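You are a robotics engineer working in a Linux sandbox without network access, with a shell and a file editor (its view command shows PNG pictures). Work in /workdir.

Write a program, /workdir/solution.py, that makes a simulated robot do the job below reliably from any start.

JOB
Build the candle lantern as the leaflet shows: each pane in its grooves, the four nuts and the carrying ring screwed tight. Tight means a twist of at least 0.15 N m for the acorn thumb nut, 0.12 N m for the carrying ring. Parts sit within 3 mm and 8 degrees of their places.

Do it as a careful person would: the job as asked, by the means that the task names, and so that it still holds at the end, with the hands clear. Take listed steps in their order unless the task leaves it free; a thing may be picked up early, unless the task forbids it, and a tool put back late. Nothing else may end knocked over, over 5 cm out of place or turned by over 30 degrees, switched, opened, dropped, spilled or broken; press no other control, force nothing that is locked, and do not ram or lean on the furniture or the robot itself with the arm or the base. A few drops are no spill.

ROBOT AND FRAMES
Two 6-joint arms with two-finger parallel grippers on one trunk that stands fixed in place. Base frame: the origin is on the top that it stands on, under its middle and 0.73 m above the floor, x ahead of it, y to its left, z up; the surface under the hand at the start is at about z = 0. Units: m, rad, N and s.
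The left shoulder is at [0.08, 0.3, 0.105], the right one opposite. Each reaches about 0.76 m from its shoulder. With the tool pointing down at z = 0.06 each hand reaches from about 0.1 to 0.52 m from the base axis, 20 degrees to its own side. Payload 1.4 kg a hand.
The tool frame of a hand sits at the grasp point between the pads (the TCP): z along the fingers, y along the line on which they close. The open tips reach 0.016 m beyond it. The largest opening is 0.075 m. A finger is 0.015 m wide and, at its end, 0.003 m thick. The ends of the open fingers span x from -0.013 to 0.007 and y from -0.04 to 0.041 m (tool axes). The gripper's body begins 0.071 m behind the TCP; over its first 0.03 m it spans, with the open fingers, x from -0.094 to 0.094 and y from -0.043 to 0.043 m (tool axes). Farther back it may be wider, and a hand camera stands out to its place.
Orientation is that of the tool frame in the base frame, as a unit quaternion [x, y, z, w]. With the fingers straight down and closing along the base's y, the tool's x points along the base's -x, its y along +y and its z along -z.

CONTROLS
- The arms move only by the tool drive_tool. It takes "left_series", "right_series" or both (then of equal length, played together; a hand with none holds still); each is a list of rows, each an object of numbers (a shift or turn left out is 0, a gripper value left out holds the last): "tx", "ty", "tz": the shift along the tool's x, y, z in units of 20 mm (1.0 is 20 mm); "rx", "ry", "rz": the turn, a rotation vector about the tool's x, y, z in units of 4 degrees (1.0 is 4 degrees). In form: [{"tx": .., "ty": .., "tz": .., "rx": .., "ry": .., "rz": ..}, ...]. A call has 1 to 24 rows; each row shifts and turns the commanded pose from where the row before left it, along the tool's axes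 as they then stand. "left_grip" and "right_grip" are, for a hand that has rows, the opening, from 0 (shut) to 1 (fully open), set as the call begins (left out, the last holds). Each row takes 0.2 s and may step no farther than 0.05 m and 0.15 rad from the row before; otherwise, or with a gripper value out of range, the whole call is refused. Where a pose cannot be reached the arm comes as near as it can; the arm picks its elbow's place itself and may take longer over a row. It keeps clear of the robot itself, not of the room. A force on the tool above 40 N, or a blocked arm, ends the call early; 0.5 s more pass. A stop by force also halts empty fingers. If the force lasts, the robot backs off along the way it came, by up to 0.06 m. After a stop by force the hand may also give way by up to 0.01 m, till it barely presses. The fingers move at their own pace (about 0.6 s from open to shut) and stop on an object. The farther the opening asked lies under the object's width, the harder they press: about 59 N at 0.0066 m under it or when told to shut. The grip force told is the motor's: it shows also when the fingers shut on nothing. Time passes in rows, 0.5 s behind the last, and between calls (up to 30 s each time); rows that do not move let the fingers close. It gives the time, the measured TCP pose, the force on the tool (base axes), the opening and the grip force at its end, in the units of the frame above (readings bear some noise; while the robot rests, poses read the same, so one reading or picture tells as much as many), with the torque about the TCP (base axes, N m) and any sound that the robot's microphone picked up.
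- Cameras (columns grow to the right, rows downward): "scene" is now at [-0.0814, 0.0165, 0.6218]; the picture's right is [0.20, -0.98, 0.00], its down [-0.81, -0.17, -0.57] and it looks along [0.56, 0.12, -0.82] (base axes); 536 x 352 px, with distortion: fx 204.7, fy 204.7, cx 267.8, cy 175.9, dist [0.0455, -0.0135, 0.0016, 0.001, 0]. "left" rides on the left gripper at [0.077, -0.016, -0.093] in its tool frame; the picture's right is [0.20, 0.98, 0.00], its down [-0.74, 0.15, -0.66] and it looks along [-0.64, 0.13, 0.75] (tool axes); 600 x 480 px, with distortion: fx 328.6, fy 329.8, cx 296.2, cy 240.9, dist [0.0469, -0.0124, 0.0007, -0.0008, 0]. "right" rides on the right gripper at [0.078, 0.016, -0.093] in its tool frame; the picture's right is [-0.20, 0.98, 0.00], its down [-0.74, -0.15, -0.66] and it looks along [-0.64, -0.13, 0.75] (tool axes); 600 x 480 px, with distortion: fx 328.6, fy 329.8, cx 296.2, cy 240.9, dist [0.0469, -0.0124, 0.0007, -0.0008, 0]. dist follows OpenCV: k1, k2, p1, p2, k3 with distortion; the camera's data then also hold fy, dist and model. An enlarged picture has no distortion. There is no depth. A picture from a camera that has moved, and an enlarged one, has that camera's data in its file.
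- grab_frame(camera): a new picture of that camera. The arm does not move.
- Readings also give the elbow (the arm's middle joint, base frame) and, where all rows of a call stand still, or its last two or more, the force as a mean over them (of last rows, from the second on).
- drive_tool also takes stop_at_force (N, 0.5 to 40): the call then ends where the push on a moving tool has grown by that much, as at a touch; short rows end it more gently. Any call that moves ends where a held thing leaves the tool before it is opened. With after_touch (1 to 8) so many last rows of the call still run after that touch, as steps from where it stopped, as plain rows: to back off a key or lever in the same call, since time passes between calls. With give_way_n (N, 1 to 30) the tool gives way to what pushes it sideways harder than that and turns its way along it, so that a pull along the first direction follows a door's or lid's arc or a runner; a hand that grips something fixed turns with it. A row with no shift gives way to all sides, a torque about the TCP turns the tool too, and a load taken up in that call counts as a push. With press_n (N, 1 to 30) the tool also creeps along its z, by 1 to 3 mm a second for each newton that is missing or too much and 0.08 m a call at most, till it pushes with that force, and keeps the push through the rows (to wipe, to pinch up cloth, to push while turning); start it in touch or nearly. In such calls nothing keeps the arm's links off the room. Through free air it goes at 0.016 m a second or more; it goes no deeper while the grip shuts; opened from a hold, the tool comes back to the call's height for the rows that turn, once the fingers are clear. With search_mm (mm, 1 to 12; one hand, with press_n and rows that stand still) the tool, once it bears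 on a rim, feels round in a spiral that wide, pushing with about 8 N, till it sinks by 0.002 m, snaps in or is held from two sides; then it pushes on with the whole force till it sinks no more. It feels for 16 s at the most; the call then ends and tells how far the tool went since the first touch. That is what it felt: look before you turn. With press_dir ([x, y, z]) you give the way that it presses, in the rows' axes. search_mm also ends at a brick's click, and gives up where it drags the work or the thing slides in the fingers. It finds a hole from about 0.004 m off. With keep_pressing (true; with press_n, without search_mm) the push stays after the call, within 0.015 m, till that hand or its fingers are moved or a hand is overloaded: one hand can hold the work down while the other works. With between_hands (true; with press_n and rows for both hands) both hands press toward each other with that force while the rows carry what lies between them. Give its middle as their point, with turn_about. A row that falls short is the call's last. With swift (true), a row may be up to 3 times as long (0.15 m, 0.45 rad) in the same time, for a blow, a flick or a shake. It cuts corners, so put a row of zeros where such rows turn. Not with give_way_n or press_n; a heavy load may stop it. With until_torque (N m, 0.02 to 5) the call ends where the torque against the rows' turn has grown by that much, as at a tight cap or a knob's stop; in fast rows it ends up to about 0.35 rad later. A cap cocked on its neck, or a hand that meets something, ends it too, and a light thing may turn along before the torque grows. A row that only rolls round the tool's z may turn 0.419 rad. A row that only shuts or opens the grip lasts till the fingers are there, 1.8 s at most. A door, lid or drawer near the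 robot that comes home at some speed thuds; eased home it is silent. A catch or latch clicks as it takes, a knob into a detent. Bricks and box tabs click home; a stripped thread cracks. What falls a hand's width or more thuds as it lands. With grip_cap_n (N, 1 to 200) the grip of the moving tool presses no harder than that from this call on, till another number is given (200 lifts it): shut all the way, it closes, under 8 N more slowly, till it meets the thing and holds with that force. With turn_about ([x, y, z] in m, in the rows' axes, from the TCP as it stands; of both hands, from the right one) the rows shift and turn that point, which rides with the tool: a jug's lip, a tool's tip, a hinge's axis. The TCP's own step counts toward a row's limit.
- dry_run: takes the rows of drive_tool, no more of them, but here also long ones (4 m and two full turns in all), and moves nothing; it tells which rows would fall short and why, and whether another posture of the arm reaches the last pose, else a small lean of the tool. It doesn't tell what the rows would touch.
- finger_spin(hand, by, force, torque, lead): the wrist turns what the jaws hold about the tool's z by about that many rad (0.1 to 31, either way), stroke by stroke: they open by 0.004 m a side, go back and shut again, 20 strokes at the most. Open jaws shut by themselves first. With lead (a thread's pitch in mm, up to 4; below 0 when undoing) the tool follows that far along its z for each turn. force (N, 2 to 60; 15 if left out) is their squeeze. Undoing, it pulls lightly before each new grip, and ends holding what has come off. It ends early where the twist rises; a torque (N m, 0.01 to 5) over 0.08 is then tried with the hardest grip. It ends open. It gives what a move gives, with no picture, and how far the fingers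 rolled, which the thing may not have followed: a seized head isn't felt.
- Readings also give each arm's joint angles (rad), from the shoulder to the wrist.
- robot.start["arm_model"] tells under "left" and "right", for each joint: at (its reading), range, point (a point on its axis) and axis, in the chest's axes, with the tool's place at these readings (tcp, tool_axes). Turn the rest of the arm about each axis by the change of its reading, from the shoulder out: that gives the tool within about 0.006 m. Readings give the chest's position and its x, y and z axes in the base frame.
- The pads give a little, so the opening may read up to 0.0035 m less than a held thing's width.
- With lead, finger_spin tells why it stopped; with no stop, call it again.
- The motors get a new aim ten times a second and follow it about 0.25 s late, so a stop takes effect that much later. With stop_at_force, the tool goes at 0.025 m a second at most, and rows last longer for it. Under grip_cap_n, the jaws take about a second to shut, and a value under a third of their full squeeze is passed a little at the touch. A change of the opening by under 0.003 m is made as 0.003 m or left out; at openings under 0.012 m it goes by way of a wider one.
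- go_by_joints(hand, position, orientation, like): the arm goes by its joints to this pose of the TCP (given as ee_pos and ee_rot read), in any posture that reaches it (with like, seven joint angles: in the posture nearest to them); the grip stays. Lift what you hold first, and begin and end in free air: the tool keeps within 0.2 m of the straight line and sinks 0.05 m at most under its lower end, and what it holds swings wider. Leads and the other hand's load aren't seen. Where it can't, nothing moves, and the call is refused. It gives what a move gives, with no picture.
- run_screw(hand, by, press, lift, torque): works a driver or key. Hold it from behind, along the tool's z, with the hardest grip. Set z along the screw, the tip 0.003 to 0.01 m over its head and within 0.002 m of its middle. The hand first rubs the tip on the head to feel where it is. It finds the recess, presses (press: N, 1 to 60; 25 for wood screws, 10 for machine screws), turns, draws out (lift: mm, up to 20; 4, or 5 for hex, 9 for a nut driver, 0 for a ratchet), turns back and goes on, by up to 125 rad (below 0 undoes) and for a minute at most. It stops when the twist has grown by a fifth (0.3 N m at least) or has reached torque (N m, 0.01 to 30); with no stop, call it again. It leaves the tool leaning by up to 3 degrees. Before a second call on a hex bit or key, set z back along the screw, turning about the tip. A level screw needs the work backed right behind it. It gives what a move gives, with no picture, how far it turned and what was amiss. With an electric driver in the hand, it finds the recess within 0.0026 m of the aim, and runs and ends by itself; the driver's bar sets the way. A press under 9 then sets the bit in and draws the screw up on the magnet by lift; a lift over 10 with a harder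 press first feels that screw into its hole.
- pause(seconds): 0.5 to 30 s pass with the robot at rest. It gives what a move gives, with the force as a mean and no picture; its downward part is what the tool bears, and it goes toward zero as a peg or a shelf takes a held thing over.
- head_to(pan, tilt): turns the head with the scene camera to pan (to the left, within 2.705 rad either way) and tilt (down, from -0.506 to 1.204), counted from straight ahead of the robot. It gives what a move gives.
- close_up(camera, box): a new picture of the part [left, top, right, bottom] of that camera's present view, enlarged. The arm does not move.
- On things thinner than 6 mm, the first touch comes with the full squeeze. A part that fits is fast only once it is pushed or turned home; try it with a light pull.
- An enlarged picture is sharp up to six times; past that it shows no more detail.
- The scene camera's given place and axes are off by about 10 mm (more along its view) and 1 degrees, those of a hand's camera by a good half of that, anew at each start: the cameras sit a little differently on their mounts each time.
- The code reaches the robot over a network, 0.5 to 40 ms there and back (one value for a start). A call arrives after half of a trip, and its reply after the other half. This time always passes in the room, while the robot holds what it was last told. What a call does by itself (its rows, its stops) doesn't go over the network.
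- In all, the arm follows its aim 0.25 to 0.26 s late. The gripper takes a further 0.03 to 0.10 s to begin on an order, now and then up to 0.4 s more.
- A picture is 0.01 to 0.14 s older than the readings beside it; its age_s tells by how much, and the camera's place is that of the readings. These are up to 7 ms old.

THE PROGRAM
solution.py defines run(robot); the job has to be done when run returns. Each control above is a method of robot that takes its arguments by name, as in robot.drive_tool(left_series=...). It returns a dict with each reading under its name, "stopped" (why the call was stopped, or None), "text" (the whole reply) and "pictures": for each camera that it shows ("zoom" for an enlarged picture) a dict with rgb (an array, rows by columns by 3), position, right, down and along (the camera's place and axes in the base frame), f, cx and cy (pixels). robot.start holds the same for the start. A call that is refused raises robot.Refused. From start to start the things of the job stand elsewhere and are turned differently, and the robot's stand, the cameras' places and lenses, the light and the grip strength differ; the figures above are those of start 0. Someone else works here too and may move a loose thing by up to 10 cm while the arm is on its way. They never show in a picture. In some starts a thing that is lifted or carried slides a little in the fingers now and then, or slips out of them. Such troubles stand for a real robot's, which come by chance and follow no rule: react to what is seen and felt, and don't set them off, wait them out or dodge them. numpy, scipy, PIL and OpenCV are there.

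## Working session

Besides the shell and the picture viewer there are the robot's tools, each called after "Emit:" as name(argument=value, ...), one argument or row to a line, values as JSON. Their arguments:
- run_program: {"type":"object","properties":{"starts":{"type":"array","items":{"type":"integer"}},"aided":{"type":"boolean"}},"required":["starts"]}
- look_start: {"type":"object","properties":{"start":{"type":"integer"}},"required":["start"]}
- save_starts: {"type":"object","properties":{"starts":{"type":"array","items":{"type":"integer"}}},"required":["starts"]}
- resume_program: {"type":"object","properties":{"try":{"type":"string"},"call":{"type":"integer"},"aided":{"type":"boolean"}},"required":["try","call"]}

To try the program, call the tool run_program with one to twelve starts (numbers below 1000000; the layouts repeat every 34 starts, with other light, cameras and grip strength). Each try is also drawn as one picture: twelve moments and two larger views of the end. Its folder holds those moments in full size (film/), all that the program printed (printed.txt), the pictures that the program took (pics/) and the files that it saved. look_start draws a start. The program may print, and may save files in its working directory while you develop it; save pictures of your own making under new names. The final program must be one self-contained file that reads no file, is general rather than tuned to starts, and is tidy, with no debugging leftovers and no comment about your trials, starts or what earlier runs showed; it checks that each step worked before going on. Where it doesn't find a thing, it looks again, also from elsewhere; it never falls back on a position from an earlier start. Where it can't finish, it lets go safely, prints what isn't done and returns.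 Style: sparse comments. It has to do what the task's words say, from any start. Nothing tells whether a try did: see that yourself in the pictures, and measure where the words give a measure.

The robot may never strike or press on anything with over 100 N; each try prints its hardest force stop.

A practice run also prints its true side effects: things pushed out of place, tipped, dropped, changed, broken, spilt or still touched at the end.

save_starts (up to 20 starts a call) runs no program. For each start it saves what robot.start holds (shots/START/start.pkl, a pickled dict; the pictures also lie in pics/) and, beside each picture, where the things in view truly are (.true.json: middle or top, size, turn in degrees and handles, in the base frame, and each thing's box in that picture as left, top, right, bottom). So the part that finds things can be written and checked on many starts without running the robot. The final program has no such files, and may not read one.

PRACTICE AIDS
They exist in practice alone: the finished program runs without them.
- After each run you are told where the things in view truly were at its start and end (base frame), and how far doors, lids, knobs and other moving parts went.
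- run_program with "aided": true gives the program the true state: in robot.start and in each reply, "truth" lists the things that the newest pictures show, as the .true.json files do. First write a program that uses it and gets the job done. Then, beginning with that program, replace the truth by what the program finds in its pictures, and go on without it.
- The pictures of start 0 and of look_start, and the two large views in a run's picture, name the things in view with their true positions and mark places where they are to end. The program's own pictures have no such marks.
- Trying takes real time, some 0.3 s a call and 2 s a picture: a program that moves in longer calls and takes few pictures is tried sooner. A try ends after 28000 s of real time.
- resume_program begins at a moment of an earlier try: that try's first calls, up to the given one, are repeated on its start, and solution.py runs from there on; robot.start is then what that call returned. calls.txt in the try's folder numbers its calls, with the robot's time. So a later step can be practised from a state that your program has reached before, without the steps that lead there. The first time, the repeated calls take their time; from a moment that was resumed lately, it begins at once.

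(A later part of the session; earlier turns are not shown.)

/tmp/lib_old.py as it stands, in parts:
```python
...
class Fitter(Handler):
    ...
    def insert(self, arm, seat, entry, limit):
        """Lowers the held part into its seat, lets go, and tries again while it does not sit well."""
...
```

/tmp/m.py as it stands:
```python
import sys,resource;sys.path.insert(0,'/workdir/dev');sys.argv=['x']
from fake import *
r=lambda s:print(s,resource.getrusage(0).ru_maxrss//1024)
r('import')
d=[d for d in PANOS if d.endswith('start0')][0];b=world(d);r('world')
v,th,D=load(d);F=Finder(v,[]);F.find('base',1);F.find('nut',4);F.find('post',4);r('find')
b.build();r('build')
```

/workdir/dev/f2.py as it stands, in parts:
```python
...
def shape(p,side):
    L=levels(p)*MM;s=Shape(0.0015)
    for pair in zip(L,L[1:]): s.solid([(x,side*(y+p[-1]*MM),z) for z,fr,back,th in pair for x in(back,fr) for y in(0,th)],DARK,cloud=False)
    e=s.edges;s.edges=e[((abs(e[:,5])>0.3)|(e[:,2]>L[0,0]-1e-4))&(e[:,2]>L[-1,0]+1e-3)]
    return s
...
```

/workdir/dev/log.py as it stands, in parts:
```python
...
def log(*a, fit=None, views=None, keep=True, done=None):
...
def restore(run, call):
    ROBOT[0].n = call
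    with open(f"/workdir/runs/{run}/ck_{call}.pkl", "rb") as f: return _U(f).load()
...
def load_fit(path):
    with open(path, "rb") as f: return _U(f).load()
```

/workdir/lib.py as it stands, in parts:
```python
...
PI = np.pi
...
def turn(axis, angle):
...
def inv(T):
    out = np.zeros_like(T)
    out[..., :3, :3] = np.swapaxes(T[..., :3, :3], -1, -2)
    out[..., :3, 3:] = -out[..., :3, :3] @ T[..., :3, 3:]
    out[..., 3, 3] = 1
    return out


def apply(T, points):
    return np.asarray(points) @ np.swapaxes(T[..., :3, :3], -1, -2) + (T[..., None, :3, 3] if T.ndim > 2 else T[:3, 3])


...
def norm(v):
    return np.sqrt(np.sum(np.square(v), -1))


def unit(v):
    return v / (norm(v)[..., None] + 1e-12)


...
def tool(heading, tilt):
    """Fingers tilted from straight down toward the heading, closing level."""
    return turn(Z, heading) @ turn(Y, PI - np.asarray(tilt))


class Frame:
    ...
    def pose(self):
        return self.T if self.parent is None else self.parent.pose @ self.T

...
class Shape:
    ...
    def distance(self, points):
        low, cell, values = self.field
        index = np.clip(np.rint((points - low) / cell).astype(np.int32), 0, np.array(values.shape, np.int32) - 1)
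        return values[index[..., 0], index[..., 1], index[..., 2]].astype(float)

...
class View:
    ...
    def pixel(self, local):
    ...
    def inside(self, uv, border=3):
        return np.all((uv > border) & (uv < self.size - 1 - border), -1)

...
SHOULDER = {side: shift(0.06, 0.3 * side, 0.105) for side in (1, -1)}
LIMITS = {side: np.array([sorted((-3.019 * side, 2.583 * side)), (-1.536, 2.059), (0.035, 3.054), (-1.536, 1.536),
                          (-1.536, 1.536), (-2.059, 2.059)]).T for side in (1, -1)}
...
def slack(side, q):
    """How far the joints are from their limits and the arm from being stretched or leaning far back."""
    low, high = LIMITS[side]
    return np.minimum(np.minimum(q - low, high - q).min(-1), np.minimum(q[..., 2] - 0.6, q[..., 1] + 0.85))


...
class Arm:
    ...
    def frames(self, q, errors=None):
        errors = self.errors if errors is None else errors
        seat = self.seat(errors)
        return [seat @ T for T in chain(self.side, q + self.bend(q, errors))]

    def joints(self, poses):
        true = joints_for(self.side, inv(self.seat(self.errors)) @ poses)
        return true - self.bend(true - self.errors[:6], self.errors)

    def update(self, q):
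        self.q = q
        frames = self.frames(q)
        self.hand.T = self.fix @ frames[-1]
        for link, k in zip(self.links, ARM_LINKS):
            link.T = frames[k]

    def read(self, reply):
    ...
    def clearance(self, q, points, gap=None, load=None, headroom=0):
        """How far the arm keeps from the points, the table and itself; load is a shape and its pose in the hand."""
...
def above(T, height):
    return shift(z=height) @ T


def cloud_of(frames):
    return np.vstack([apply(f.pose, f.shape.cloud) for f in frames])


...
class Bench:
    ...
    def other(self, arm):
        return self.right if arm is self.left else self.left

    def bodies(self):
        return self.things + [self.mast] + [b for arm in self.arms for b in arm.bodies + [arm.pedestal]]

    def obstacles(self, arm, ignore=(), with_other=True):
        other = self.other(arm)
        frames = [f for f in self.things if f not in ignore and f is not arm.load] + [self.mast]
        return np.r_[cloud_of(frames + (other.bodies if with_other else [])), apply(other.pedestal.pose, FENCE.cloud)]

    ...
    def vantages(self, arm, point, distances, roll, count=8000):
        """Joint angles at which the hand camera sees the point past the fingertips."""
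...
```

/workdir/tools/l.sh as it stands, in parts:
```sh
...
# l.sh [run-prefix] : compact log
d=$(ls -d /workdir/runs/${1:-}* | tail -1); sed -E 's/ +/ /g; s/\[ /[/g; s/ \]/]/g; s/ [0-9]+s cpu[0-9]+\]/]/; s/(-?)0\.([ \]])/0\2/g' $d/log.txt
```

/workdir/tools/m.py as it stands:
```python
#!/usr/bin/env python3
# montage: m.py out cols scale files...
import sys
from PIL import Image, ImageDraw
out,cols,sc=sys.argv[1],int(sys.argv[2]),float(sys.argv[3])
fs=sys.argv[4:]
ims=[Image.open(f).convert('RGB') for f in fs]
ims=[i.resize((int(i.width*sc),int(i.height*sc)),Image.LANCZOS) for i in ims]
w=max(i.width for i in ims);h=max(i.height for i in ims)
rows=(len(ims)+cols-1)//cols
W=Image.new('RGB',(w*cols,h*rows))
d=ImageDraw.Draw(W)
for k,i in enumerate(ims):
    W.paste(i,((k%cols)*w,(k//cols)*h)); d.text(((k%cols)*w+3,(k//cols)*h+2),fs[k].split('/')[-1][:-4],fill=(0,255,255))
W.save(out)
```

```bash
cd /workdir && cat src/30_vision.py
```

```text
# ------------------------------------------------------------------ vision

# Which way brightness and warmth change when leaving a material for the background.
CONTRAST = np.zeros((10, 3))
CONTRAST[DARK] = 1, 0, 0
CONTRAST[[BRASS, COPPER, AMBER]] = 0, -1, 0
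CONTRAST[[STEEL, SILVER]] = 0, 1, 0


class View:
    """A picture and the frame of the camera that took it."""

    def __init__(self, picture, frame):
        self.frame, self.rgb = frame, picture["rgb"]
        self.size = np.array(self.rgb.shape[1::-1])
        self.f = np.array([picture["f"], picture.get("fy", picture["f"])])
        self.centre = np.array([picture["cx"], picture["cy"]])
        self.dist = np.array(picture.get("dist", np.zeros(5)), float)
        self.told = shift(*picture["position"])
        axes = np.column_stack([picture[k] for k in ("right", "down", "along")])
        self.told[:3, :3] = Rotation.from_matrix(axes).as_matrix()

    def tones(self):
        r, g, b = np.moveaxis(cv2.GaussianBlur(self.rgb.astype(np.float32) ** 2, (0, 0), 0.7), 2, 0)
        return np.dstack([(r + g + b) / 3, r - b, (r + b) / 2 - g])

    def bright(self):
        return np.percentile(self.tones[::8, ::8, 0], 80)

    def pixel(self, local):
        p = local[..., :2] / np.maximum(local[..., 2:], 1e-3)
        k1, k2, p1, p2, _ = self.dist
        x, y = p[..., 0], p[..., 1]
        r2 = np.minimum(x * x + y * y, 3)
        scale = 1 + k1 * r2 + k2 * r2 * r2
        return np.stack([x * scale + 2 * p1 * x * y + p2 * (r2 + 2 * x * x),
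                         y * scale + 2 * p2 * x * y + p1 * (r2 + 2 * y * y)], -1) * self.f + self.centre

    def project(self, points):
        return self.pixel(apply(inv(self.frame.pose), points))

    def inside(self, uv, border=3):
        return np.all((uv > border) & (uv < self.size - 1 - border), -1)

    def on_level(self, uv, z):
        """Where the rays through these pixels meet the height z."""
        matrix = np.array([[self.f[0], 0, self.centre[0]], [0, self.f[1], self.centre[1]], [0, 0, 1]])
        p = cv2.undistortPoints(np.asarray(uv, float).reshape(-1, 1, 2), matrix, self.dist)[:, 0]
        T = self.frame.pose
        ray = np.c_[p, np.ones(len(p))] @ T[:3, :3].T
        return T[:3, 3] + ray * ((z - T[2, 3]) / np.minimum(ray[:, 2], -1e-3))[:, None]

    def sample(self, uv, image=None):
        image = self.tones if image is None else image
        rows = uv.reshape(-1, uv.shape[-2], 2).astype(np.float32)
        parts = [cv2.remap(image, rows[k:k + 30000], None, cv2.INTER_LINEAR, borderMode=cv2.BORDER_REPLICATE)
                 for k in range(0, len(rows), 30000)]
        return np.concatenate(parts).reshape(uv.shape[:-1] + image.shape[2:])


class Solids:
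    """The convex solids of some frames, for casting rays."""

    def __init__(self, frames, wider=(), clear=AMBER):
        planes, stuff = [np.zeros((0, MAX_PLANES, 4))], [np.zeros(0, int)]
        for f in frames:
            planes.append(f.shape.planes @ inv(f.pose) - [0, 0, 0, 0.0015 * (f in wider)])
            stuff.append(f.shape.stuff)
        self.planes, self.stuff = np.concatenate(planes).astype(np.float32), np.concatenate(stuff)
        self.planes, self.stuff = self.planes[self.stuff != clear], self.stuff[self.stuff != clear]

    def cast(self, eye, points):
        """Distance to the first solid on each ray through the points, and its material."""
        if not len(self.planes) or not len(points):
            return np.full(len(points), np.inf), np.zeros(len(points), int)
        planes = self.planes.transpose(1, 0, 2)
        height = (planes[..., :3] @ eye.astype(np.float32) + planes[..., 3])[..., None]
        slope = planes[..., :3] @ unit(points - eye).T.astype(np.float32)
        slope[slope == 0] = 1e-9
        t = -height / slope
        enter, leave = np.where(slope < 0, t, -1).max(0), np.where(slope > 0, t, 9).min(0)
        enter = np.where((enter < leave) & (enter > 0.02), enter, np.inf)
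        first = enter.min(0)
        return first, np.where(np.isfinite(first), self.stuff[enter.argmin(0)], NOTHING)


def visible_outline(body, eye, solids, margin=0.0012):
    """The body's outline rows that nothing hides, the contrast that each should show, and which may be too faint."""
    T = body.pose
    rows = body.shape.outline(apply(inv(T), eye))
    points = apply(T, rows[:, :3])
    across = unit(np.cross(rows[:, 3:6] @ T[:3, :3].T, points - eye))
    across[np.sum(across * (rows[:, 6:9] @ T[:3, :3].T), 1) < 0] *= -1
    depth, stuff = norm(points - eye), rows[:, 9].astype(int)
    inner, front = solids.cast(eye, points - 0.3 * margin * across)
    outer, behind = solids.cast(eye, points + margin * across)
    free = ((inner > depth - 0.001) | ((front == stuff) & (inner > depth - 0.03))) & (outer > depth - 0.001)
    contrast = np.where((behind == DARK)[:, None], [-1, 0, 0], CONTRAST[stuff])
    contrast[(behind >= DARK) & ((stuff != DARK) == (behind != DARK))] = 0
    crease = (stuff == NOTHING) & (np.minimum(inner, outer) > depth - 0.012) & (front <= DARK) & (behind <= DARK)
    faint = crease | ((behind == DARK) & (stuff == DARK) & (outer > depth + 0.015))
    keep = crease | (free & (stuff != NOTHING) & ((behind != stuff) | faint))
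    contrast[crease] = 0
    return rows[keep], contrast[keep], faint[keep]


class Trace:
    """The outline of one body in one view, and where the picture shows it."""

    def __init__(self, view, body, solids):
        self.view, self.body = view, body
        self.rows, self.contrast, self.faint = visible_outline(body, view.frame.pose[:3, 3], solids)
        self.project()
        keep = view.inside(self.uv, 4) & (self.depth > 0.03)
        self.rows, self.contrast, self.faint = self.rows[keep], self.contrast[keep], self.faint[keep]
        self.project()

    def project(self):
        view, T = self.view, self.body.pose
        self.points = apply(T, self.rows[:, :3])
        camera = view.frame.pose
        local = apply(inv(camera), self.points)
        R = camera[:3, :3].T @ T[:3, :3]
        self.uv, self.depth = view.pixel(local), local[:, 2]
        self.along = unit(view.pixel(local + 1e-4 * self.rows[:, 3:6] @ R.T) - self.uv)
        self.across = self.along[:, ::-1] * [-1, 1]
        outward = view.pixel(local + 1e-4 * self.rows[:, 6:9] @ R.T) - self.uv
        self.across *= np.where(np.sum(self.across * outward, 1) < 0, -1, 1)[:, None]
        n = self.across * view.f / np.maximum(local[:, 2:], 1e-3)
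        self.slope = np.c_[n, -np.sum(n * local[:, :2], 1) / np.maximum(self.depth, 1e-3)] @ camera[:3, :3].T
        self.sigma = np.hypot(0.4, 0.12 * MM * norm(self.slope))

    def jacobian(self, frames):
        """Pixels across the outline for each twist of each frame."""
        blocks = []
        for f in frames:
            T = f.pose
            a = self.slope @ T[:3, :3] * (self.body.under(f) - self.view.frame.under(f))
            blocks.append(np.c_[a, np.cross(apply(inv(T), self.points), a)])
        return np.hstack(blocks)

    def strength(self, offsets, one_edge=False):
        """Edge strength from 0 to 1 at these evenly spaced offsets across the outline."""
        step = offsets[..., 1:2] - offsets[..., :1]
        reach = np.maximum(0.9, step)[..., None] * self.across[:, None]
        uv = self.uv[:, None] + offsets[..., None] * self.across[:, None]
        side = (1 + self.sigma)[:, None, None] * self.along[:, None]
        outer, inner = (sum(self.view.sample(uv + k * side + r) for k in (-1, 0, 1)) / 3 for r in (reach, -reach))
        change, mean = outer - inner, (outer + inner) / 2
        if one_edge:
            mean = mean.mean(1, keepdims=True)
        level = mean[..., :1] + 900
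        change[..., 1:] = 70 / level * (change[..., 1:] - change[..., :1] * mean[..., 1:] / level)
        change[..., :1] *= 8 / level ** 0.75
        size = norm(change) * np.where(np.sum(change * self.contrast[:, None], 2) < 0, 0.2, 1)
        return size ** 2 / (size ** 2 + 14 ** 2), size

    def likeness(self, offsets):
        """Edge strength, with less credit where a dark part would look pale."""
        within = self.view.sample(self.uv[:, None] + (offsets[:, None] - 3) * self.across[:, None])[..., 0]
        pale = ramp(within / self.view.bright, 0.35, 0.7) * (self.rows[:, 9:] == DARK)
        return (1 - 0.4 * pale) * self.strength(np.tile(offsets, (len(self.uv), 1)))[0]

    def match(self, middle, width):
        """Finds the nearest strong edge within width sigmas of the middle."""
        t = np.linspace(-1, 1, 2 * int(2.5 * width) + 3)
        offsets = np.reshape(middle, (-1, 1)) + (width + 1) * self.sigma[:, None] * t
        sure, size = self.strength(offsets, one_edge=True)
        peak = (size[:, 1:-1] >= size[:, :-2]) & (size[:, 1:-1] > size[:, 2:])
        k = np.argmax(peak * size[:, 1:-1] * np.exp(-1.2 * t[1:-1] ** 2), 1)
        i = np.arange(len(k))
        a, b, c = (size[i, k + j] for j in range(3))
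        fine = np.clip(0.5 * (a - c) / np.minimum(a - 2 * b + c, -1e-6), -0.5, 0.5)
        offset = offsets[i, k + 1] + fine * (offsets[:, 1] - offsets[:, 0])
        self.found = self.uv + offset[:, None] * self.across
        self.sure = sure[i, k + 1] * peak[i, k]

    def miss(self):
        return np.sum((self.found - self.uv) * self.across, 1) / self.sigma

    def weight(self, width):
        share = min(1, 30 / max(1, self.sure.sum()))
        return share * self.sure / (1 + (self.miss() / width) ** 2) ** 2

    def agreement(self):
        return (self.sure > 0.3) & (abs(self.miss()) < 2.5)


def rough_offsets(traces, frames, sigmas, rng):
    """Searches the uncertain poses for the one whose outline lies best on the picture's edges."""
    J = np.vstack([t.jacobian(frames) for t in traces]) * sigmas
    U, S, _ = np.linalg.svd(J, full_matrices=False)
    modes = (U * S)[:, :6]
    reach = min(3 * np.percentile(norm(modes), 80) + 3, 150)
    offsets = np.linspace(-reach, reach, int(min(2 * reach, 100)) + 1)
    step = offsets[1] - offsets[0]
    table = np.vstack([t.likeness(offsets) for t in traces]).astype(np.float32)
    table -= 0.7 * cv2.blur(table, (15, 1))
    leverage = np.cumsum(np.sum(U[:, :6] ** 2 * np.minimum(1, abs(modes).max(0)), 1))
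    use = np.searchsorted(leverage, (np.arange(160) + 0.5) / 160 * leverage[-1])
    best, scale = np.zeros((1, modes.shape[1])), 1.1
    for count, keep in ((900, 10), (60, 6), (70, 4), (70, 2), (90, 1)):
        x = (best[:, None] + scale * rng.normal(size=(len(best), count, modes.shape[1]))).reshape(-1, modes.shape[1])
        x = np.r_[best, x]
        blur = max(0.6, 0.2 * scale * np.median(norm(modes)) / step)
        smooth = np.pad(cv2.GaussianBlur(table[use], (0, 1), blur), ((0, 0), (1, 1)))
        index = np.clip(np.rint((x @ modes[use].T + reach) / step) + 1, 0, len(offsets) + 1).astype(int)
        score = smooth[np.arange(len(use)), index].mean(1)
        score -= 0.012 * abs(score.max()) * np.sum(x * x, 1)
        best, scale = x[np.argsort(-score)[:keep]], scale * 0.42
    return np.split(modes @ best[0], np.cumsum([len(t.uv) for t in traces])[:-1])


class Fit:
    """Moves the free frames so that the bodies' outlines match the views.

    groups: lists of bodies that are searched for together; free: {frame: standard deviations};
    searches: how widely to search in each try, as long as the match is poor.
    """

    def __init__(self, views, groups, free, others=(), searches=(1, 1, 2.5, 0.5, 1.5, 0.5)):
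        self.frames = list(free)
        self.sigmas = np.concatenate([free[f] for f in self.frames])
        self.before = [f.T for f in self.frames]
        self.x, self.traces = np.zeros(len(self.sigmas)), []
        results = []
        for k, scale in enumerate(searches):
            if k % 2 == 0:
                self.move(0 * self.x)
            self.descend(views, groups, others, scale, np.random.default_rng(k))
            qualities = [self.quality(*g) for g in groups]
            results.append((np.mean(qualities) - 0.002 * self.x @ self.x, self.x, self.traces, self.covariance))
            if min(qualities) > 0.84:
                break
        _, x, self.traces, self.covariance = max(results, key=lambda result: result[0])
        self.move(x)

    def descend(self, views, groups, others, scale, rng):
        bodies = [b for g in groups for b in g]
        blockers = [f for f in others if f not in bodies]
        for round_, width in enumerate((4, 4, 3, 2.5, 2.5)):
            if round_ in (0, 2):
                solids = Solids(bodies + blockers, blockers)
                self.traces = [t for t in (Trace(v, b, solids) for v in views for b in bodies) if len(t.uv) > 3]
            middles = {}
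            for view, group in itertools.product(views, groups) if round_ == 0 else ():
                some = [t for t in self.traces if t.view is view and t.body in group]
                if sum(len(t.uv) for t in some) > 12:
                    middles.update(zip(some, rough_offsets(some, self.frames, scale * self.sigmas, rng)))
            for t in self.traces:
                t.match(middles.get(t, 0), width)
            for tolerance in (30, 8, 3) if middles else (width, 2):
                self.solve(tolerance)

    def solve(self, tolerance):
        A, b = np.eye(len(self.x)), -self.x
        for t in self.traces:
            J = t.jacobian(self.frames) * self.sigmas / t.sigma[:, None]
            weighted = J.T * t.weight(tolerance)
            A, b = A + weighted @ J, b + weighted @ t.miss()
        self.covariance = np.linalg.inv(A) * np.outer(self.sigmas, self.sigmas)
        self.move(self.x + np.linalg.solve(A, b))

    def move(self, x):
        self.x = x
        for f, T, twist in zip(self.frames, self.before, (x * self.sigmas).reshape(-1, 6)):
            f.T = T @ from_twist(twist)
        for t in self.traces:
            t.project()

    def undo(self, *frames):
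        for f, T in zip(self.frames, self.before):
            if f in frames or not frames:
                f.T = T

    def quality(self, *bodies, view=None):
        """The share of the expected outline that the pictures show."""
        some = [t for t in self.traces if t.body in bodies and view in (None, t.view)]
        return sum(t.agreement().sum() for t in some) / (sum((t.agreement() | ~t.faint).sum() for t in some) + 4)

    def doubt(self, body, other, point):
        """The level direction in which a point of the body is least certain relative to the other, and by how much."""
        blocks = []
        for f in self.frames:
            a = f.pose[:2, :3] * (body.under(f) - other.under(f))
            blocks.append(np.c_[a, np.cross(apply(inv(f.pose), point), a)])
        values, vectors = np.linalg.eigh(np.hstack(blocks) @ self.covariance @ np.hstack(blocks).T)
        return np.sqrt(values[1]), np.r_[vectors[:, 1], 0]

    def information(self, view, *bodies):
        """What the view tells about the pose of its camera relative to the bodies."""
        A = np.zeros((6, 6))
        for t in self.traces:
            if t.view is view and t.body in bodies:
                J = t.jacobian([view.frame]) / t.sigma[:, None]
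                A += J.T * t.weight(2) @ J
        return A
```

```bash
cd /workdir && cat > dev/s2.py <<'E'
import sys; sys.path.insert(0, ".")
exec(open("lib.py").read()); exec(open("dev/log.py").read())
class R: pass
ROBOT[0] = R()
views, groups, free, others = load_fit("runs/040_start13/F0762.pkl")
hand = [f for f in free if "hand" in f.name][0]
H = above(hand.pose, -0.028); print(H[:3].round(3), groups[0][0].pose[:3, 3])
for f in others:
    if f.name in ("roof", "nut", "post", "pane", "base"):
        pts = apply(inv(H), cloud_of([f])); d = hand.shape.distance(pts); k = d.argmin()
        print(f.name, f.pose[:3, 3], round(d[k] * 1000, 1), pts[k] * 1000)
link = [f for f in others if f.name == "link"]
for l in link:
    T = above(l.pose, -0.028)
    print("link", min((l.shape.distance(apply(inv(T), cloud_of([f]))).min() * 1000, f.name) for f in others if f.name in ("roof", "nut")))
E
python3 dev/s2.py; sed -n '/^def finger_shape/,/^SHAPES/p' src/20_shapes.py
```

```text
[[-0.74 -0.27  0.62  0.19]
 [-0.21  0.96  0.17 -0.11]
 [-0.64 -0.   -0.77  0.02]] [ 0.2  -0.11 -0.  ]
base [ 0.3  -0.11  0.  ] 23.4 [-113.57   21.35  -47.94]
pane [ 0.31 -0.17  0.02] 25.0 [-39.39 -83.82  35.06]
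pane [ 0.35 -0.1   0.02] 25.0 [-121.23    7.24  105.81]
pane [ 0.25 -0.12  0.02] 15.8 [-108.72  -55.2   -54.36]
pane [ 0.29 -0.06  0.02] 25.0 [-47.98  20.85  41.71]
roof [ 0.3  -0.11  0.14] 12.9 [-108.13  -54.22  -70.72]
post [ 0.35 -0.05  0.02] 25.0 [-132.27   20.79  113.25]
post [ 0.36 -0.16  0.02] 25.0 [-122.35 -101.15  106.14]
post [ 0.24 -0.07  0.02] 15.8 [-110.47   22.2   -55.56]
post [ 0.26 -0.18  0.02] 25.0 [-27.21 -91.72  25.3 ]
nut [ 0.35 -0.05  0.15] 25.0 [-204.41    3.32   -3.25]
nut [ 0.2  -0.11 -0.  ] 25.0 [13.33  1.35  6.11]
nut [ 0.26 -0.18  0.15] 25.0 [-114.84  -81.18  -78.11]
nut [ 0.24 -0.07  0.15] 25.0 [-122.8    22.07  -72.09]
link (24.993896484375, 'nut')
link (24.993896484375, 'nut')
link (24.993896484375, 'nut')
link (24.993896484375, 'nut')
link (24.993896484375, 'nut')
link (24.993896484375, 'nut')
def finger_shape(side):
    """The pad lies at y = 0. Each level gives z, the x of the two edges and the thickness."""
    levels = np.array([(16, 4.8, -5.8, 2.3), (14, 5.7, -7.8, 2.6), (6, 5.9, -15.3, 3.9), (-12, 6.1, -28.6, 6.8),
                       (-24, 6.3, -36.6, 11.4), (-55, 6.3, -90, 28), (-71, 6.3, -95, 28)]) * MM
    s = Shape(0.0015)
    for pair in zip(levels, levels[1:]):
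        s.solid([(x, side * (y + 0.00033), z) for z, *xs, thick in pair for x in xs for y in (0, thick)], DARK)
    z, lengthwise = s.edges[:, 2], abs(s.edges[:, 5]) > 0.3
    s.edges = s.edges[(lengthwise | (z > 0.0159)) & (z > -0.023)]
    return s


def plain(*boxes):
    s = Shape()
    for box in boxes:
        s.box(*(np.array(box).reshape(3, 2) * MM), DARK, outline=False)
    return s


def strut(s, a, b, half):
    corners = [np.add(end, d) for end in (a, b) for d in itertools.product((-half, half), repeat=3)]
    return s.solid(corners, DARK, outline=False)


def hand_shape(side):
    s = plain((-94, 7, -43, 43, -90, -71), (-94, -70, -20, 20, -110, -90))
    s.lathe([(30, -196), (30, -90)], DARK, shift(-0.044), outline=False)
    camera = 0.083, -0.017 * side, -0.104
    return strut(strut(s, camera, camera, 0.016), (-0.02, 0, -0.118), (0.07, -0.015 * side, -0.108), 0.005)


FINGERS = {side: finger_shape(side) for side in (1, -1)}
HANDS = {side: hand_shape(side) for side in (1, -1)}
ARM_LINKS = {1: plain((-32, 32, -38, 38, -32, 298)),
             2: plain((-90, -30, -36, 36, -20, 277), (-60, 34, -48, 48, -34, 34)),
             3: plain((-35, 35, -40, 40, -35, 40), (-90, 40, -35, 35, 40, 108))}
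PEDESTAL = plain((-45, 50, -48, 48, -105, 35), (-38, 38, -112, 112, -105, -100))
# The mast and the pedestal with the margins that the controller keeps from them.
MAST = strut(Shape(), (-0.012, 0, 0.01), (-0.13, 0, 0.62), 0.048)
FENCE = plain((-53, 58, -58, 58, -105, 42), (-58, 58, -132, 132, -105, -78))
SHAPES = {
```

```bash
cd /workdir && python3 -c "
from PIL import Image
a=Image.open('runs/040_start13/film.png'); print(a.size)
w,h=a.size
a.crop((0,int(h*0.55),w,h)).save('/tmp/a.png')"
```

```text
(1280, 1000)
```

View /tmp/a.png

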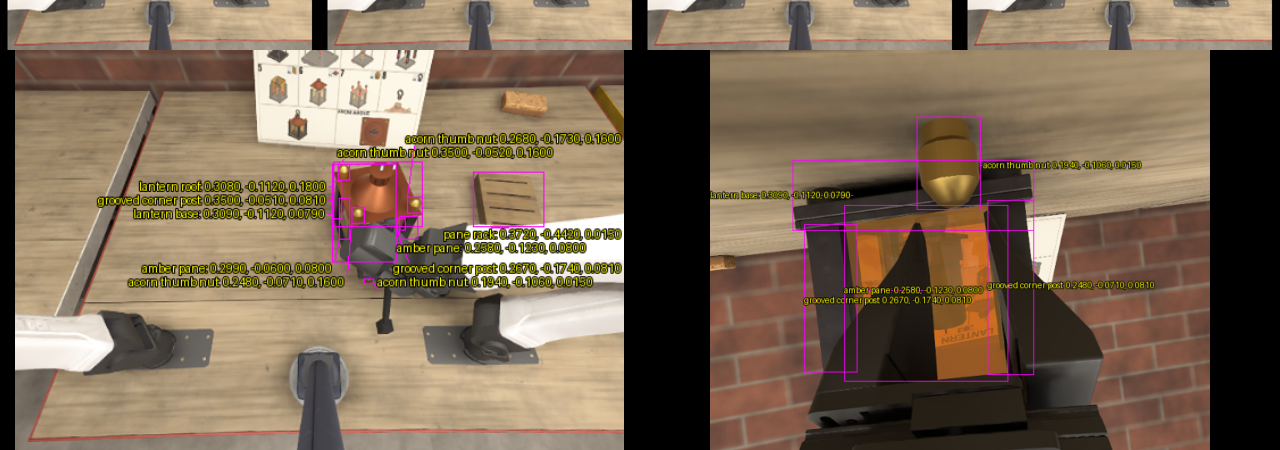

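```bash
cd /workdir && sed -n 175,267p runs/040_start16/log.txt | sed -E 's/ +/ /g; s/(-?[0-9]+\.[0-9])[0-9]+/\1/g; s/ [0-9]+s cpu[0-9]+//' | cut -c1-150 | head -64
```

```text
[338 c315] locate post 0.8 [-0.0 0. 0.1 0.0 -0.0 0. ] [ 0.2 -0.0 0.7 -0.0 0.2 0.0]
[342 c317] at grip [ 0.1 0.4 -0.4 0.2 0.2 -0.0]
[343 c318] gripped post 19.8 46.4
[344 c326] locate post 0.9 [-0.1 0.2 -0.5 0.0 -0.2 -0.1 ] [-0.0 -0.4 -3.8 0.0 -0.2 -0.4]
[346 c328] locate post 0.9 [ 0.1 0. -0.1 0.0 0.1 -0.1] [-0.1 -0.2 -0.5 0. -0.0 -0.0]
[350 c330] at grip [ 0.5 -0.6 -0.1 0.0 0.0 -0.2]
[351 c331] gripped post 20.0 46.2
[352 c340] locate post 0.9 [-1.0 0.0 0.5 -0.2 0.3 -0.0] [-0.1 -3.3 -1.1 -0.5 0.3 -0.5 ]
[354 c342] locate post 0.9 [ 0.1 -0.0 -0.3 0.0 -0.1 -0.0] [ 0.3 -0.7 -1.2 0.0 0.0 -0.0]
[357 c344] at grip [ 0.2 -0.4 -0.9 -0.4 0.1 0.1]
[358 c345] gripped post 19.8 46.3
[361 c354] inspect post [0.9, 0.9, 0.0, 0.9] 1.1 [ 0.0 0.2 -0.7 -0.6 0.8 -0.8] [ 2.0 3.8 4.1 0.0 -0.1 -0.3] [-0.2 0.0 -0. -0. -0.0 0.0]
[362 c354] miss [ 3.2 2.3 -4.9 1.1 0.4 1.3 ] [ 1. -3.4 -2.6]
[366 c359] inspect post [0.9, 0.9, 0.0, 0.9] 0.6 [ 0.0 0.0 0.0 -0.0 0.1 -0.1] [-0.3 0.0 0.5 -0.0 -0.0 -0.0] [ 0.0 0.0 -0.0 0.0 -0.0 0.0]
[367 c359] miss [-0.0 0.1 -0.3 -0.0 0.0 0.0] [-0.6 -2.3 -0.6]
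[368 c359] peck -0.8 0.0
[369 c360] miss [-0.0 0.4 -0.2 0.1 -0.0 0.1 ] [ 1.1 -4.2 -0.2]
[370 c361] miss [ 0.5 -0.8 2.7 -0.6 -0.0 -0.2] [ 0.1 -1.6 5.4]
[371 c362] miss [ 0.9 -0.5 1.4 -0.3 0.0 -0.1] [-1.6 4.6 -9.4]
[375 c367] inspect post [0.9, 0.9, 0.0, 0.9] 0.6 [ 0.0 -0.0 -0.0 -0.0 -0. -0.0] [ 0.2 0.6 0.2 -0.0 -0.0 -0.0] [-0.0 -0.0 -0.0 0.0 -0.0 -0.0]
[376 c367] miss [ 0.1 0.0 -0.5 -0.0 0.1 -0.1] [ 0.2 -2.7 0.3]
[377 c367] peck -1.0 0.0
[378 c368] miss [-0.1 0.1 0.0 -0.0 0.1 -0.1] [ 1.8 -3.5 0.8]
[379 c369] miss [-0.6 -2.1 2.3 -0.6 0.1 -0.1] [ 0.5 -1.9 5.6]
[380 c370] miss [-0.3 -3.9 6.5 -1.3 0.1 -0.0] [-0.2 0.4 7.9]
[381 c371] miss [-0.3 -1.2 0.4 -0.4 0.0 -0.0] [ -0.8 7.4 -11.3]
[383 c374] inspect post [0.9, 0.9, 0.0, 0.9] 0.6 [-0.0 -0. -0.0 0.0 0.3 0.0] [ 0.0 -0.9 0.7 0.0 -0.0 -0.0] [ 0.2 0.0 -0. -0.0 -0.0 0.0]
[384 c374] miss [-1.0 0.0 -0.9 0.2 0.1 0.0] [ 0.2 -3.2 0. ]
[386 c377] inspect post [0.9, 0.9, 0.0, 0.9] 0.6 [-0.0 0.0 0.0 0.0 -0.0 0. ] [-0.1 0.3 0.2 -0. -0.0 0.0] [-0.0 -0.0 -0.0 0. -0.0 -0.0]
[387 c377] miss [-0.1 -0.2 -1.1 -0.2 0.0 -0.0] [-1.4 4.2 -9.6]
[388 c377] peck -1.0 0.8
[389 c378] miss [-0.2 0.6 -1.3 -0.2 0.0 -0.1] [ 1.6 -4.2 0.8]
[390 c379] miss [-1.1 -2.1 2.1 -0.9 0.1 -0.1] [ 1.3 -2.5 4.4]
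[391 c380] miss [-1.5 -5.3 5.9 -1.7 0.1 -0.1] [ 0.7 -0.6 5.8]
[392 c381] miss [-0.4 -1.9 0.7 -0.7 0.1 -0.1] [-0.9 3. -6.3]
[395 c385] inspect post [0.9, 0.9, 0.0, 0.9] 0.6 [-0.0 0.0 0.0 -0.0 0.0 -0.0] [ 0.2 1.0 -0.3 -0.0 -0.0 0.0] [-0.1 -0.0 -0.0 -0.0 -0. 0.0]
[396 c385] miss [ 1.0 -0.0 0.5 -0.2 -0.0 0.1] [ 0.3 2.9 -5.2]
[399 c389] inspect post [0.9, 0.9, 0.0, 0.9] 0.6 [-0.0 0. 0.0 -0.0 0.0 -0.0] [-0.1 0.1 0.2 -0.0 -0.0 0.0] [ 0.0 0.0 -0.0 -0.0 0. 0.0]
[400 c389] miss [ 0.0 -0.6 -0.0 0.0 -0.0 0.0] [-0.1 4.1 -7.6]
[401 c389] peck -1.0 -0.8
[402 c390] miss [ 0.2 0.3 -1.5 0.4 -0.2 0.0] [ 1.1 -6.5 2.6]
[403 c391] miss [ 0.0 -1.1 2.1 -0.3 -0.0 0.0] [ 0.6 -3.4 6.3]
[404 c392] miss [ 0.1 -1.7 5.6 -0.8 -0.0 0.1] [0.1 0.6 6.6]
[405 c393] miss [ 0.4 0.8 -0.2 0.0 -0.2 0.0] [-0.8 2.9 -6.7]
[408 c397] inspect post [0.9, 0.9, 0.0, 0.9] 0.6 [-0.0 0.0 -0.0 0.0 0.2 0.0] [ 0.4 -1.1 0.4 0.0 0.0 -0.0] [ 0.2 -0.0 -0.0 0. -0.0 -0.0]
[409 c397] miss [-1.5 0.6 -0.6 0.3 0.1 -0.0] [ 1.2 -4. -0.4]
[412 c401] inspect post [0.9, 0.9, 0.0, 0.9] 0.6 [-0.1 0.0 0.1 -0.1 -0.2 -0.0] [ 0.2 0.2 0.0 -0. 0.0 0. ] [-0.1 -0.0 -0. -0.0 -0.0 0.0]
[413 c401] miss [-0.0 -0.6 -0.4 -0.1 -0.0 0.0] [ 1. -3.4 -0.1]
[414 c401] peck -2.0 0.0
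[415 c402] miss [ 1.0 -0.3 0.5 -0.0 -0.1 0.1] [ 0.8 -3.5 1.3]
[416 c403] miss [ 0.8 -1.3 1.4 -0.4 -0.0 0.1] [-0.7 -2.7 2.2]
[417 c404] miss [ 0.8 -4.2 5.4 -1.0 0.0 0.0] [-1.4 6.4 -5.5]
[418 c405] miss [ 1.2 -2.3 1.8 -0.4 0.1 0.0] [-2.5 3.4 -8.3]
[421 c409] inspect post [0.9, 0.9, 0.0, 0.9] 0.6 [-0. -0.0 -0.0 0.0 -0. 0.0] [-0.0 0.3 0.0 -0. -0.0 0.0] [-0.0 0.0 -0.0 -0.0 -0.0 0.0]
[422 c409] miss [ 0.5 -0.5 -0.1 -0.0 0.1 -0.0] [ 1.1 -1.9 0.2]
[423 c409] peck 0.3 0.0
[424 c410] miss [ 0.0 -0.5 -0.7 0.0 0.0 -0.0] [ 1.3 -3. 1.5]
[425 c411] miss [-0.5 -1.7 1.4 -0.5 0.1 -0.2] [ 0.4 -5.3 5.9]
[426 c412] miss [ 0.1 -3.1 5.4 -1.2 0.2 0. ] [-0.1 -2.2 8.4]
[427 c413] miss [ 0.2 -1.6 0.7 -0.2 0.0 -0.1] [-0.7 4.3 -6.7]
[429 c416] inspect post [0.9, 0.9, 0.0, 0.9] 0.6 [-0.0 0.0 0.0 -0.0 0.0 -0.0] [ 0.0 -0.5 0.2 0.0 -0.0 0.0] [ 0.1 0.0 -0.0 -0. -0.0 0.0]
[430 c416] miss [-1.0 -0.6 -0.5 0.1 0.0 -0.0] [ 0.3 -3.8 -1.6]
[436 c424] inspect post [0.8, 0.9, 0.0, 0.9] 0.6 [-0.0 -0. 0.0 -0.0 -0.2 -0. ] [ 0.1 0.8 -0.2 -0.0 -0. 0.0] [-0.1 -0.0 -0.0 -0. -0.0 -0.0]
[437 c424] miss [ 0.5 -0.8 1.0 -0.2 -0.0 0.1] [-0.7 5.6 -9.3]
```

```bash
cd /workdir && python3 tools/m.py /tmp/a.png 1 0.9 runs/040_start16/L0366* && grep -n "plan post\|passes\|site\|drag" runs/040_start16/log.txt | cut -c1-160
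```

```text
5:[79 c65 206s cpu25] site 0.0 [ 0.17 -0.04] 13.472
6:[80 c65 208s cpu27] drag [ 0.2  -0.03] 26.076 [] left 0.113
24:[101 c73 242s cpu29] dragged [-4.7  1.7  0. ] [-2.24 -5.79  1.41  2.29 -0.84  1.29]
26:[128 c85 277s cpu36] site 0.427 [ 0.19 -0.04] 21.643
82:[200 c143 428s cpu42] plan post 0.616 left [1.0, 0.86, 1.09, 0.72]
110:[239 c187 549s cpu44] plan post 0.0 left [1.0, 0.0, 1.09, 0.71]
111:[240 c187 549s cpu44] passes 0.566
143:[295 c260 794s cpu48] plan post 0.0 left [1.0, 0.0, 1.08, 0.71]
144:[296 c260 794s cpu48] passes 0.628
172:[334 c311 1010s cpu51] plan post 0.0 left [1.01, 0.0, 0.69, 0.28]
173:[335 c311 1010s cpu51] passes 0.345
269:[493 c468 1421s cpu64] plan post 0.487 left [1.0, 0.0, 0.46, 0.28]
351:[618 c574 1701s cpu75] plan post 0.467 left [1.0, 0.0, 0.44, 0.28]
441:[769 c708 1913s cpu87] plan post 0.688 left [1.0, 0.0, 0.65, 0.29]
523:[895 c816 2097s cpu98] plan post 0.557 left [1.0, 0.0, 0.53, 0.29]
```

View /tmp/a.png

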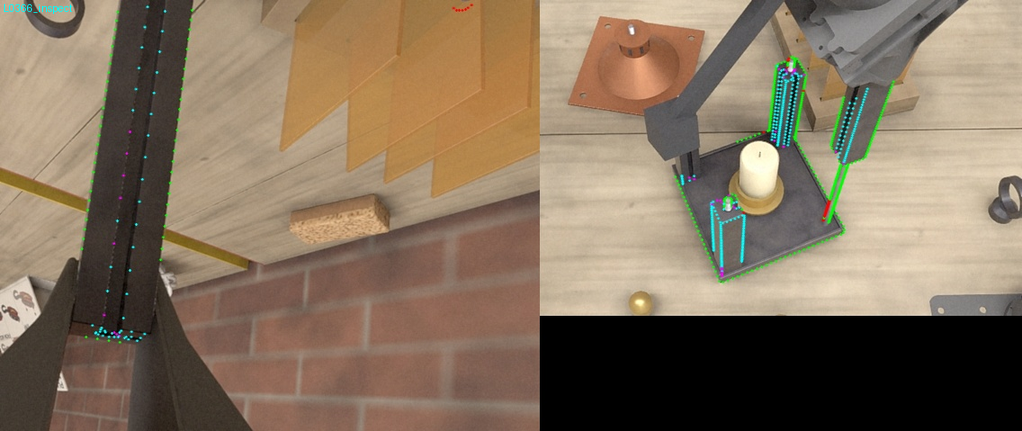

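```bash
cd /workdir && cat src/35_kin.py && ls runs/040_start16/ck* && cat > dev/s3.py <<'E'
import sys; sys.path.insert(0, ".")
exec(open("lib.py").read()); exec(open("dev/log.py").read())
class R: pass
ROBOT[0] = R()
views, groups, free, others = load_fit("runs/040_start16/F0366.pkl")
b = restore("040_start16", 307) if len(sys.argv) < 2 else restore("040_start16", int(sys.argv[1]))
hand = [f for f in free if "hand" in f.name][0]; print(hand.name, hand.pose[:3].round(3))
holder = b.left if "left" in hand.name else b.right; obs = b.other(holder)
holder.update(holder.joints(hand.pose)); print(holder.q, obs.q)
point = groups[0][0].pose[:3, 3]; print(point)
q = b.vantages(obs, point, (0.15, 0.32), 0.9); print(len(q))
swept = [cloud_of(holder.bodies[:3] + holder.links[2:]) - [0, 0, h] for h in (-0.025, 0.05, 0.1, 0.15)]
c = obs.clearance(q, np.vstack([b.obstacles(obs)] + swept)); print((c > 0.02).sum(), (obs.clearance(q, b.obstacles(obs)) > 0.02).sum())
E
python3 dev/s3.py $(ls runs/040_start16/ck* | sed 's/.*ck_//; s/.pkl//' | sort -n | tail -1)
```

```text
# -------------------------------------------------------------- kinematics

JOINT_AXES = Z, Y, Y, Y, X, Z
LINKS = shift(0.02), shift(z=0.2641), shift(-0.06, 0, 0.245), shift(z=0.0741), np.eye(4), shift(0.044, 0, 0.1662)
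SHOULDER = {side: shift(0.06, 0.3 * side, 0.105) for side in (1, -1)}
LIMITS = {side: np.array([sorted((-3.019 * side, 2.583 * side)), (-1.536, 2.059), (0.035, 3.054), (-1.536, 1.536),
                          (-1.536, 1.536), (-2.059, 2.059)]).T for side in (1, -1)}


def chain(side, q):
    """The frames of the six joints and of the tool."""
    T, frames = SHOULDER[side], []
    for k, (axis, link) in enumerate(zip(JOINT_AXES, LINKS)):
        frames.append(T @ turn(axis, q[..., k]))
        T = frames[-1] @ link
    return frames + [T]


def joints_for(side, T):
    """Joint angles for tool poses; a pose beyond reach gets a stretched elbow."""
    wrist = (T @ inv(LINKS[5]))[..., :3, 3] - SHOULDER[side][:3, 3]
    q1 = np.arctan2(wrist[..., 1], wrist[..., 0])
    M = turn(Z, -q1) @ T
    pitch = (np.arctan2(M[..., 0, 2], M[..., 2, 2]) + 1) % (2 * PI) - 1
    out = np.hypot(wrist[..., 0], wrist[..., 1]) - 0.02 - 0.0741 * np.sin(pitch)
    up = wrist[..., 2] - 0.0741 * np.cos(pitch)
    a, b = 0.2641, np.hypot(0.06, 0.245)
    bend = np.arccos(np.clip((out ** 2 + up ** 2 - a * a - b * b) / (2 * a * b), -1, 1))
    q2 = np.arctan2(out, up) - np.arctan2(b * np.sin(bend), a + b * np.cos(bend))
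    q3 = bend + np.arctan2(0.06, 0.245)
    return np.stack([q1, q2, q3, pitch - q2 - q3, -np.arcsin(np.clip(M[..., 1, 2], -1, 1)),
                     np.arctan2(M[..., 1, 0], M[..., 1, 1])], -1)


def slack(side, q):
    """How far the joints are from their limits and the arm from being stretched or leaning far back."""
    low, high = LIMITS[side]
    return np.minimum(np.minimum(q - low, high - q).min(-1), np.minimum(q[..., 2] - 0.6, q[..., 1] + 0.85))
runs/040_start16/ck_113.pkl
runs/040_start16/ck_141.pkl
runs/040_start16/ck_185.pkl
runs/040_start16/ck_258.pkl
runs/040_start16/ck_308.pkl
runs/040_start16/ck_65.pkl
runs/040_start16/ck_85.pkl
left hand [[-0.27  0.94  0.23  0.16]
 [ 0.7   0.35 -0.61 -0.1 ]
 [-0.66  0.   -0.75  0.28]]
[-1.33  0.21  1.04  1.18 -0.09 -0.05] [ 1.1  -0.38  2.05  0.74 -0.62 -0.69]
[ 0.16 -0.1   0.16]
423
0 18
```

```bash
cd /workdir && cat >> dev/s3.py <<'E'
def vantages(self, arm, point, distances, roll, count=8000, spread_=1.5):
        offset = point - SHOULDER[arm.side][:3, 3]
        heading = np.arctan2(offset[1], offset[0]) + self.rng.uniform(-spread_, spread_, count)
        poses = tool(heading, self.rng.uniform(-0.2, 1.9, count)) @ turn(Z, self.rng.uniform(-roll, roll, count))
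        camera = poses @ arm.camera.frame.T
        ray = camera[:, :3, :3] @ unit(np.array([0, -0.33, 1]))
        poses[:, :3, 3] = point - ray * self.rng.uniform(*distances, (count, 1)) - camera[:, :3, 3]
        q = arm.joints(poses)
        return q[slack(arm.side, q) > 0.08]
for dist, roll, sp in (((0.15, 0.45), 0.9, 1.5), ((0.15, 0.32), 2, 1.5), ((0.15, 0.32), 0.9, PI), ((0.15, 0.45), PI, PI)):
    t = time.process_time(); q = vantages(b, obs, point, dist, roll, 20000, sp)
    c = obs.clearance(q, np.vstack([b.obstacles(obs)] + swept)); g = q[c > 0.02]
    eyes = (obs.frames(g)[-1] @ obs.camera.frame.T)[:, :3, 3]
    print(dist, roll, sp, len(q), len(g), time.process_time() - t); print(np.c_[eyes, unit(point - eyes), g][np.argsort(-unit(point - eyes)[:, 2])[::max(1, len(g) // 5)]])
E
python3 dev/s3.py 308 | tail -32
```

```text
left hand [[-0.27  0.94  0.23  0.16]
 [ 0.7   0.35 -0.61 -0.1 ]
 [-0.66  0.   -0.75  0.28]]
[-1.33  0.21  1.04  1.18 -0.09 -0.05] [ 1.1  -0.38  2.05  0.74 -0.62 -0.69]
[ 0.16 -0.1   0.16]
423
0 18
(0.15, 0.45) 0.9 1.5 562 0 0.8034428069999997
[]
(0.15, 0.32) 2 1.5 849 0 1.148276295
[]
(0.15, 0.32) 0.9 3.141592653589793 459 0 0.734972178
[]
(0.15, 0.45) 3.141592653589793 3.141592653589793 205 0 0.2637800640000001
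[]
```

```bash
cd /workdir && sed -i '/^for dist, roll, sp in/,$d' dev/s3.py && cat >> dev/s3.py <<'E'
q = vantages(b, obs, point, (0.15, 0.45), 2, 40000, PI); print(len(q))
far = np.array([[9., 9, 9]])
for name, pts in [("none", far), ("things", cloud_of(b.things)), ("mast", cloud_of([b.mast])), ("holder", cloud_of(holder.bodies)), ("swept", np.vstack(swept))]:
    c = obs.clearance(q, pts); print(name, [(c > t).sum() for t in (0, 0.01, 0.02)])
c = obs.clearance(q, b.obstacles(obs)); g = q[c > 0.02]; eyes = (obs.frames(g)[-1] @ obs.camera.frame.T)[:, :3, 3]
print(np.c_[eyes, unit(point - eyes), g][::max(1, len(g) // 8)])
for f in holder.bodies: print(f.name, cloud_of([f]).min(0), cloud_of([f]).max(0))
# joint-space sampling
q = b.rng.uniform(*LIMITS[obs.side], (200000, 6)); q = q[slack(obs.side, q) > 0.08]
cam = obs.frames(q)[-1] @ obs.camera.frame.T
local = (inv(cam) @ np.r_[point, 1])[:, :3]; uv = obs.camera.whole.pixel(local)
ok = (local[:, 2] > 0.1) & (norm(local) < 0.45) & obs.camera.whole.inside(uv, 50); q = q[ok]; print(len(q))
c = obs.clearance(q, np.vstack([b.obstacles(obs)] + swept)); g = q[c > 0.02]; print(len(g)); eyes = cam[ok][c > 0.02][:, :3, 3]
print(np.c_[eyes, unit(point - eyes), g, uv[ok][c > 0.02]][::max(1, len(g) // 8)])
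E
python3 dev/s3.py 308 | tail -34
```

```text
423
0 18
450
none [431, 417, 409]
things [431, 417, 408]
mast [406, 383, 371]
holder [187, 122, 53]
swept [93, 26, 3]
[[ 0.13 -0.23  0.25  0.2   0.81 -0.55  2.16 -0.68  2.27  1.13  0.91 -0.64]
 [ 0.1  -0.17  0.31  0.34  0.39 -0.86  0.32 -0.44  1.94  1.39 -0.53  0.57]
 [ 0.12 -0.24  0.25  0.24  0.82 -0.52  0.05 -0.24  2.21  1.35 -1.06 -0.16]
 [ 0.1  -0.26  0.24  0.34  0.86 -0.39  2.19 -0.67  2.12  1.32  0.95 -0.09]
 [ 0.15 -0.2   0.29  0.1   0.6  -0.8   0.43 -0.09  1.78  1.45 -0.64  0.01]
 [ 0.11 -0.2   0.3   0.32  0.56 -0.77  0.29 -0.38  1.94  1.39 -0.64  0.23]
 [ 0.13 -0.27  0.28  0.16  0.8  -0.57  2.24 -0.7   2.07  1.43  0.84 -0.42]
 [ 0.1  -0.19  0.28  0.36  0.56 -0.75  0.19 -0.48  2.12  1.27 -0.73  0.39]
 [ 0.09 -0.15  0.32  0.39  0.26 -0.88  0.31 -0.65  2.07  1.34 -0.46  0.99]
 [ 0.12 -0.18  0.3   0.23  0.48 -0.85  0.38 -0.25  1.85  1.42 -0.56  0.3 ]]
left hand [ 0.07 -0.13  0.28] [0.21 0.05 0.47]
finger [ 0.16 -0.12  0.27] [ 0.21 -0.03  0.4 ]
finger [ 0.1  -0.14  0.27] [ 0.16 -0.05  0.4 ]
link [0.01 0.18 0.06] [0.11 0.33 0.4 ]
link [ 0.01 -0.03  0.32] [0.16 0.29 0.53]
link [ 0.07 -0.12  0.38] [0.19 0.08 0.54]
1030
32
[[  0.26  -0.29   0.31  -0.37   0.74  -0.55  -0.38  -0.62   2.65   0.88  -1.43   1.94 154.79 305.33]
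 [ -0.05  -0.28   0.25   0.75   0.6   -0.29   2.18  -0.71   1.97   1.4    0.41   0.93 172.42 294.35]
 [ -0.11  -0.17   0.23   0.94   0.23  -0.25   2.41  -0.6    2.     1.35   0.94   1.74 174.06 266.02]
 [  0.28  -0.29   0.23  -0.51   0.81  -0.29   0.07  -0.63   2.04   1.23  -0.99  -1.96 480.28 192.46]
 [ -0.1   -0.2    0.17   0.93   0.36  -0.04   2.6   -0.57   2.16   1.45   1.01   1.86 197.09 277.22]
 [  0.31  -0.26   0.31  -0.58   0.59  -0.56  -0.25  -0.08   2.26   1.42  -1.21   1.22 133.69 258.58]
 [  0.26  -0.21   0.54  -0.25   0.26  -0.93   0.07  -0.25   1.56   1.22  -1.44   1.82 166.07 428.49]
 [  0.1   -0.22   0.59   0.13   0.27  -0.95  -0.36  -0.68   1.51   1.19  -1.38   1.93 116.15 404.1 ]]
```

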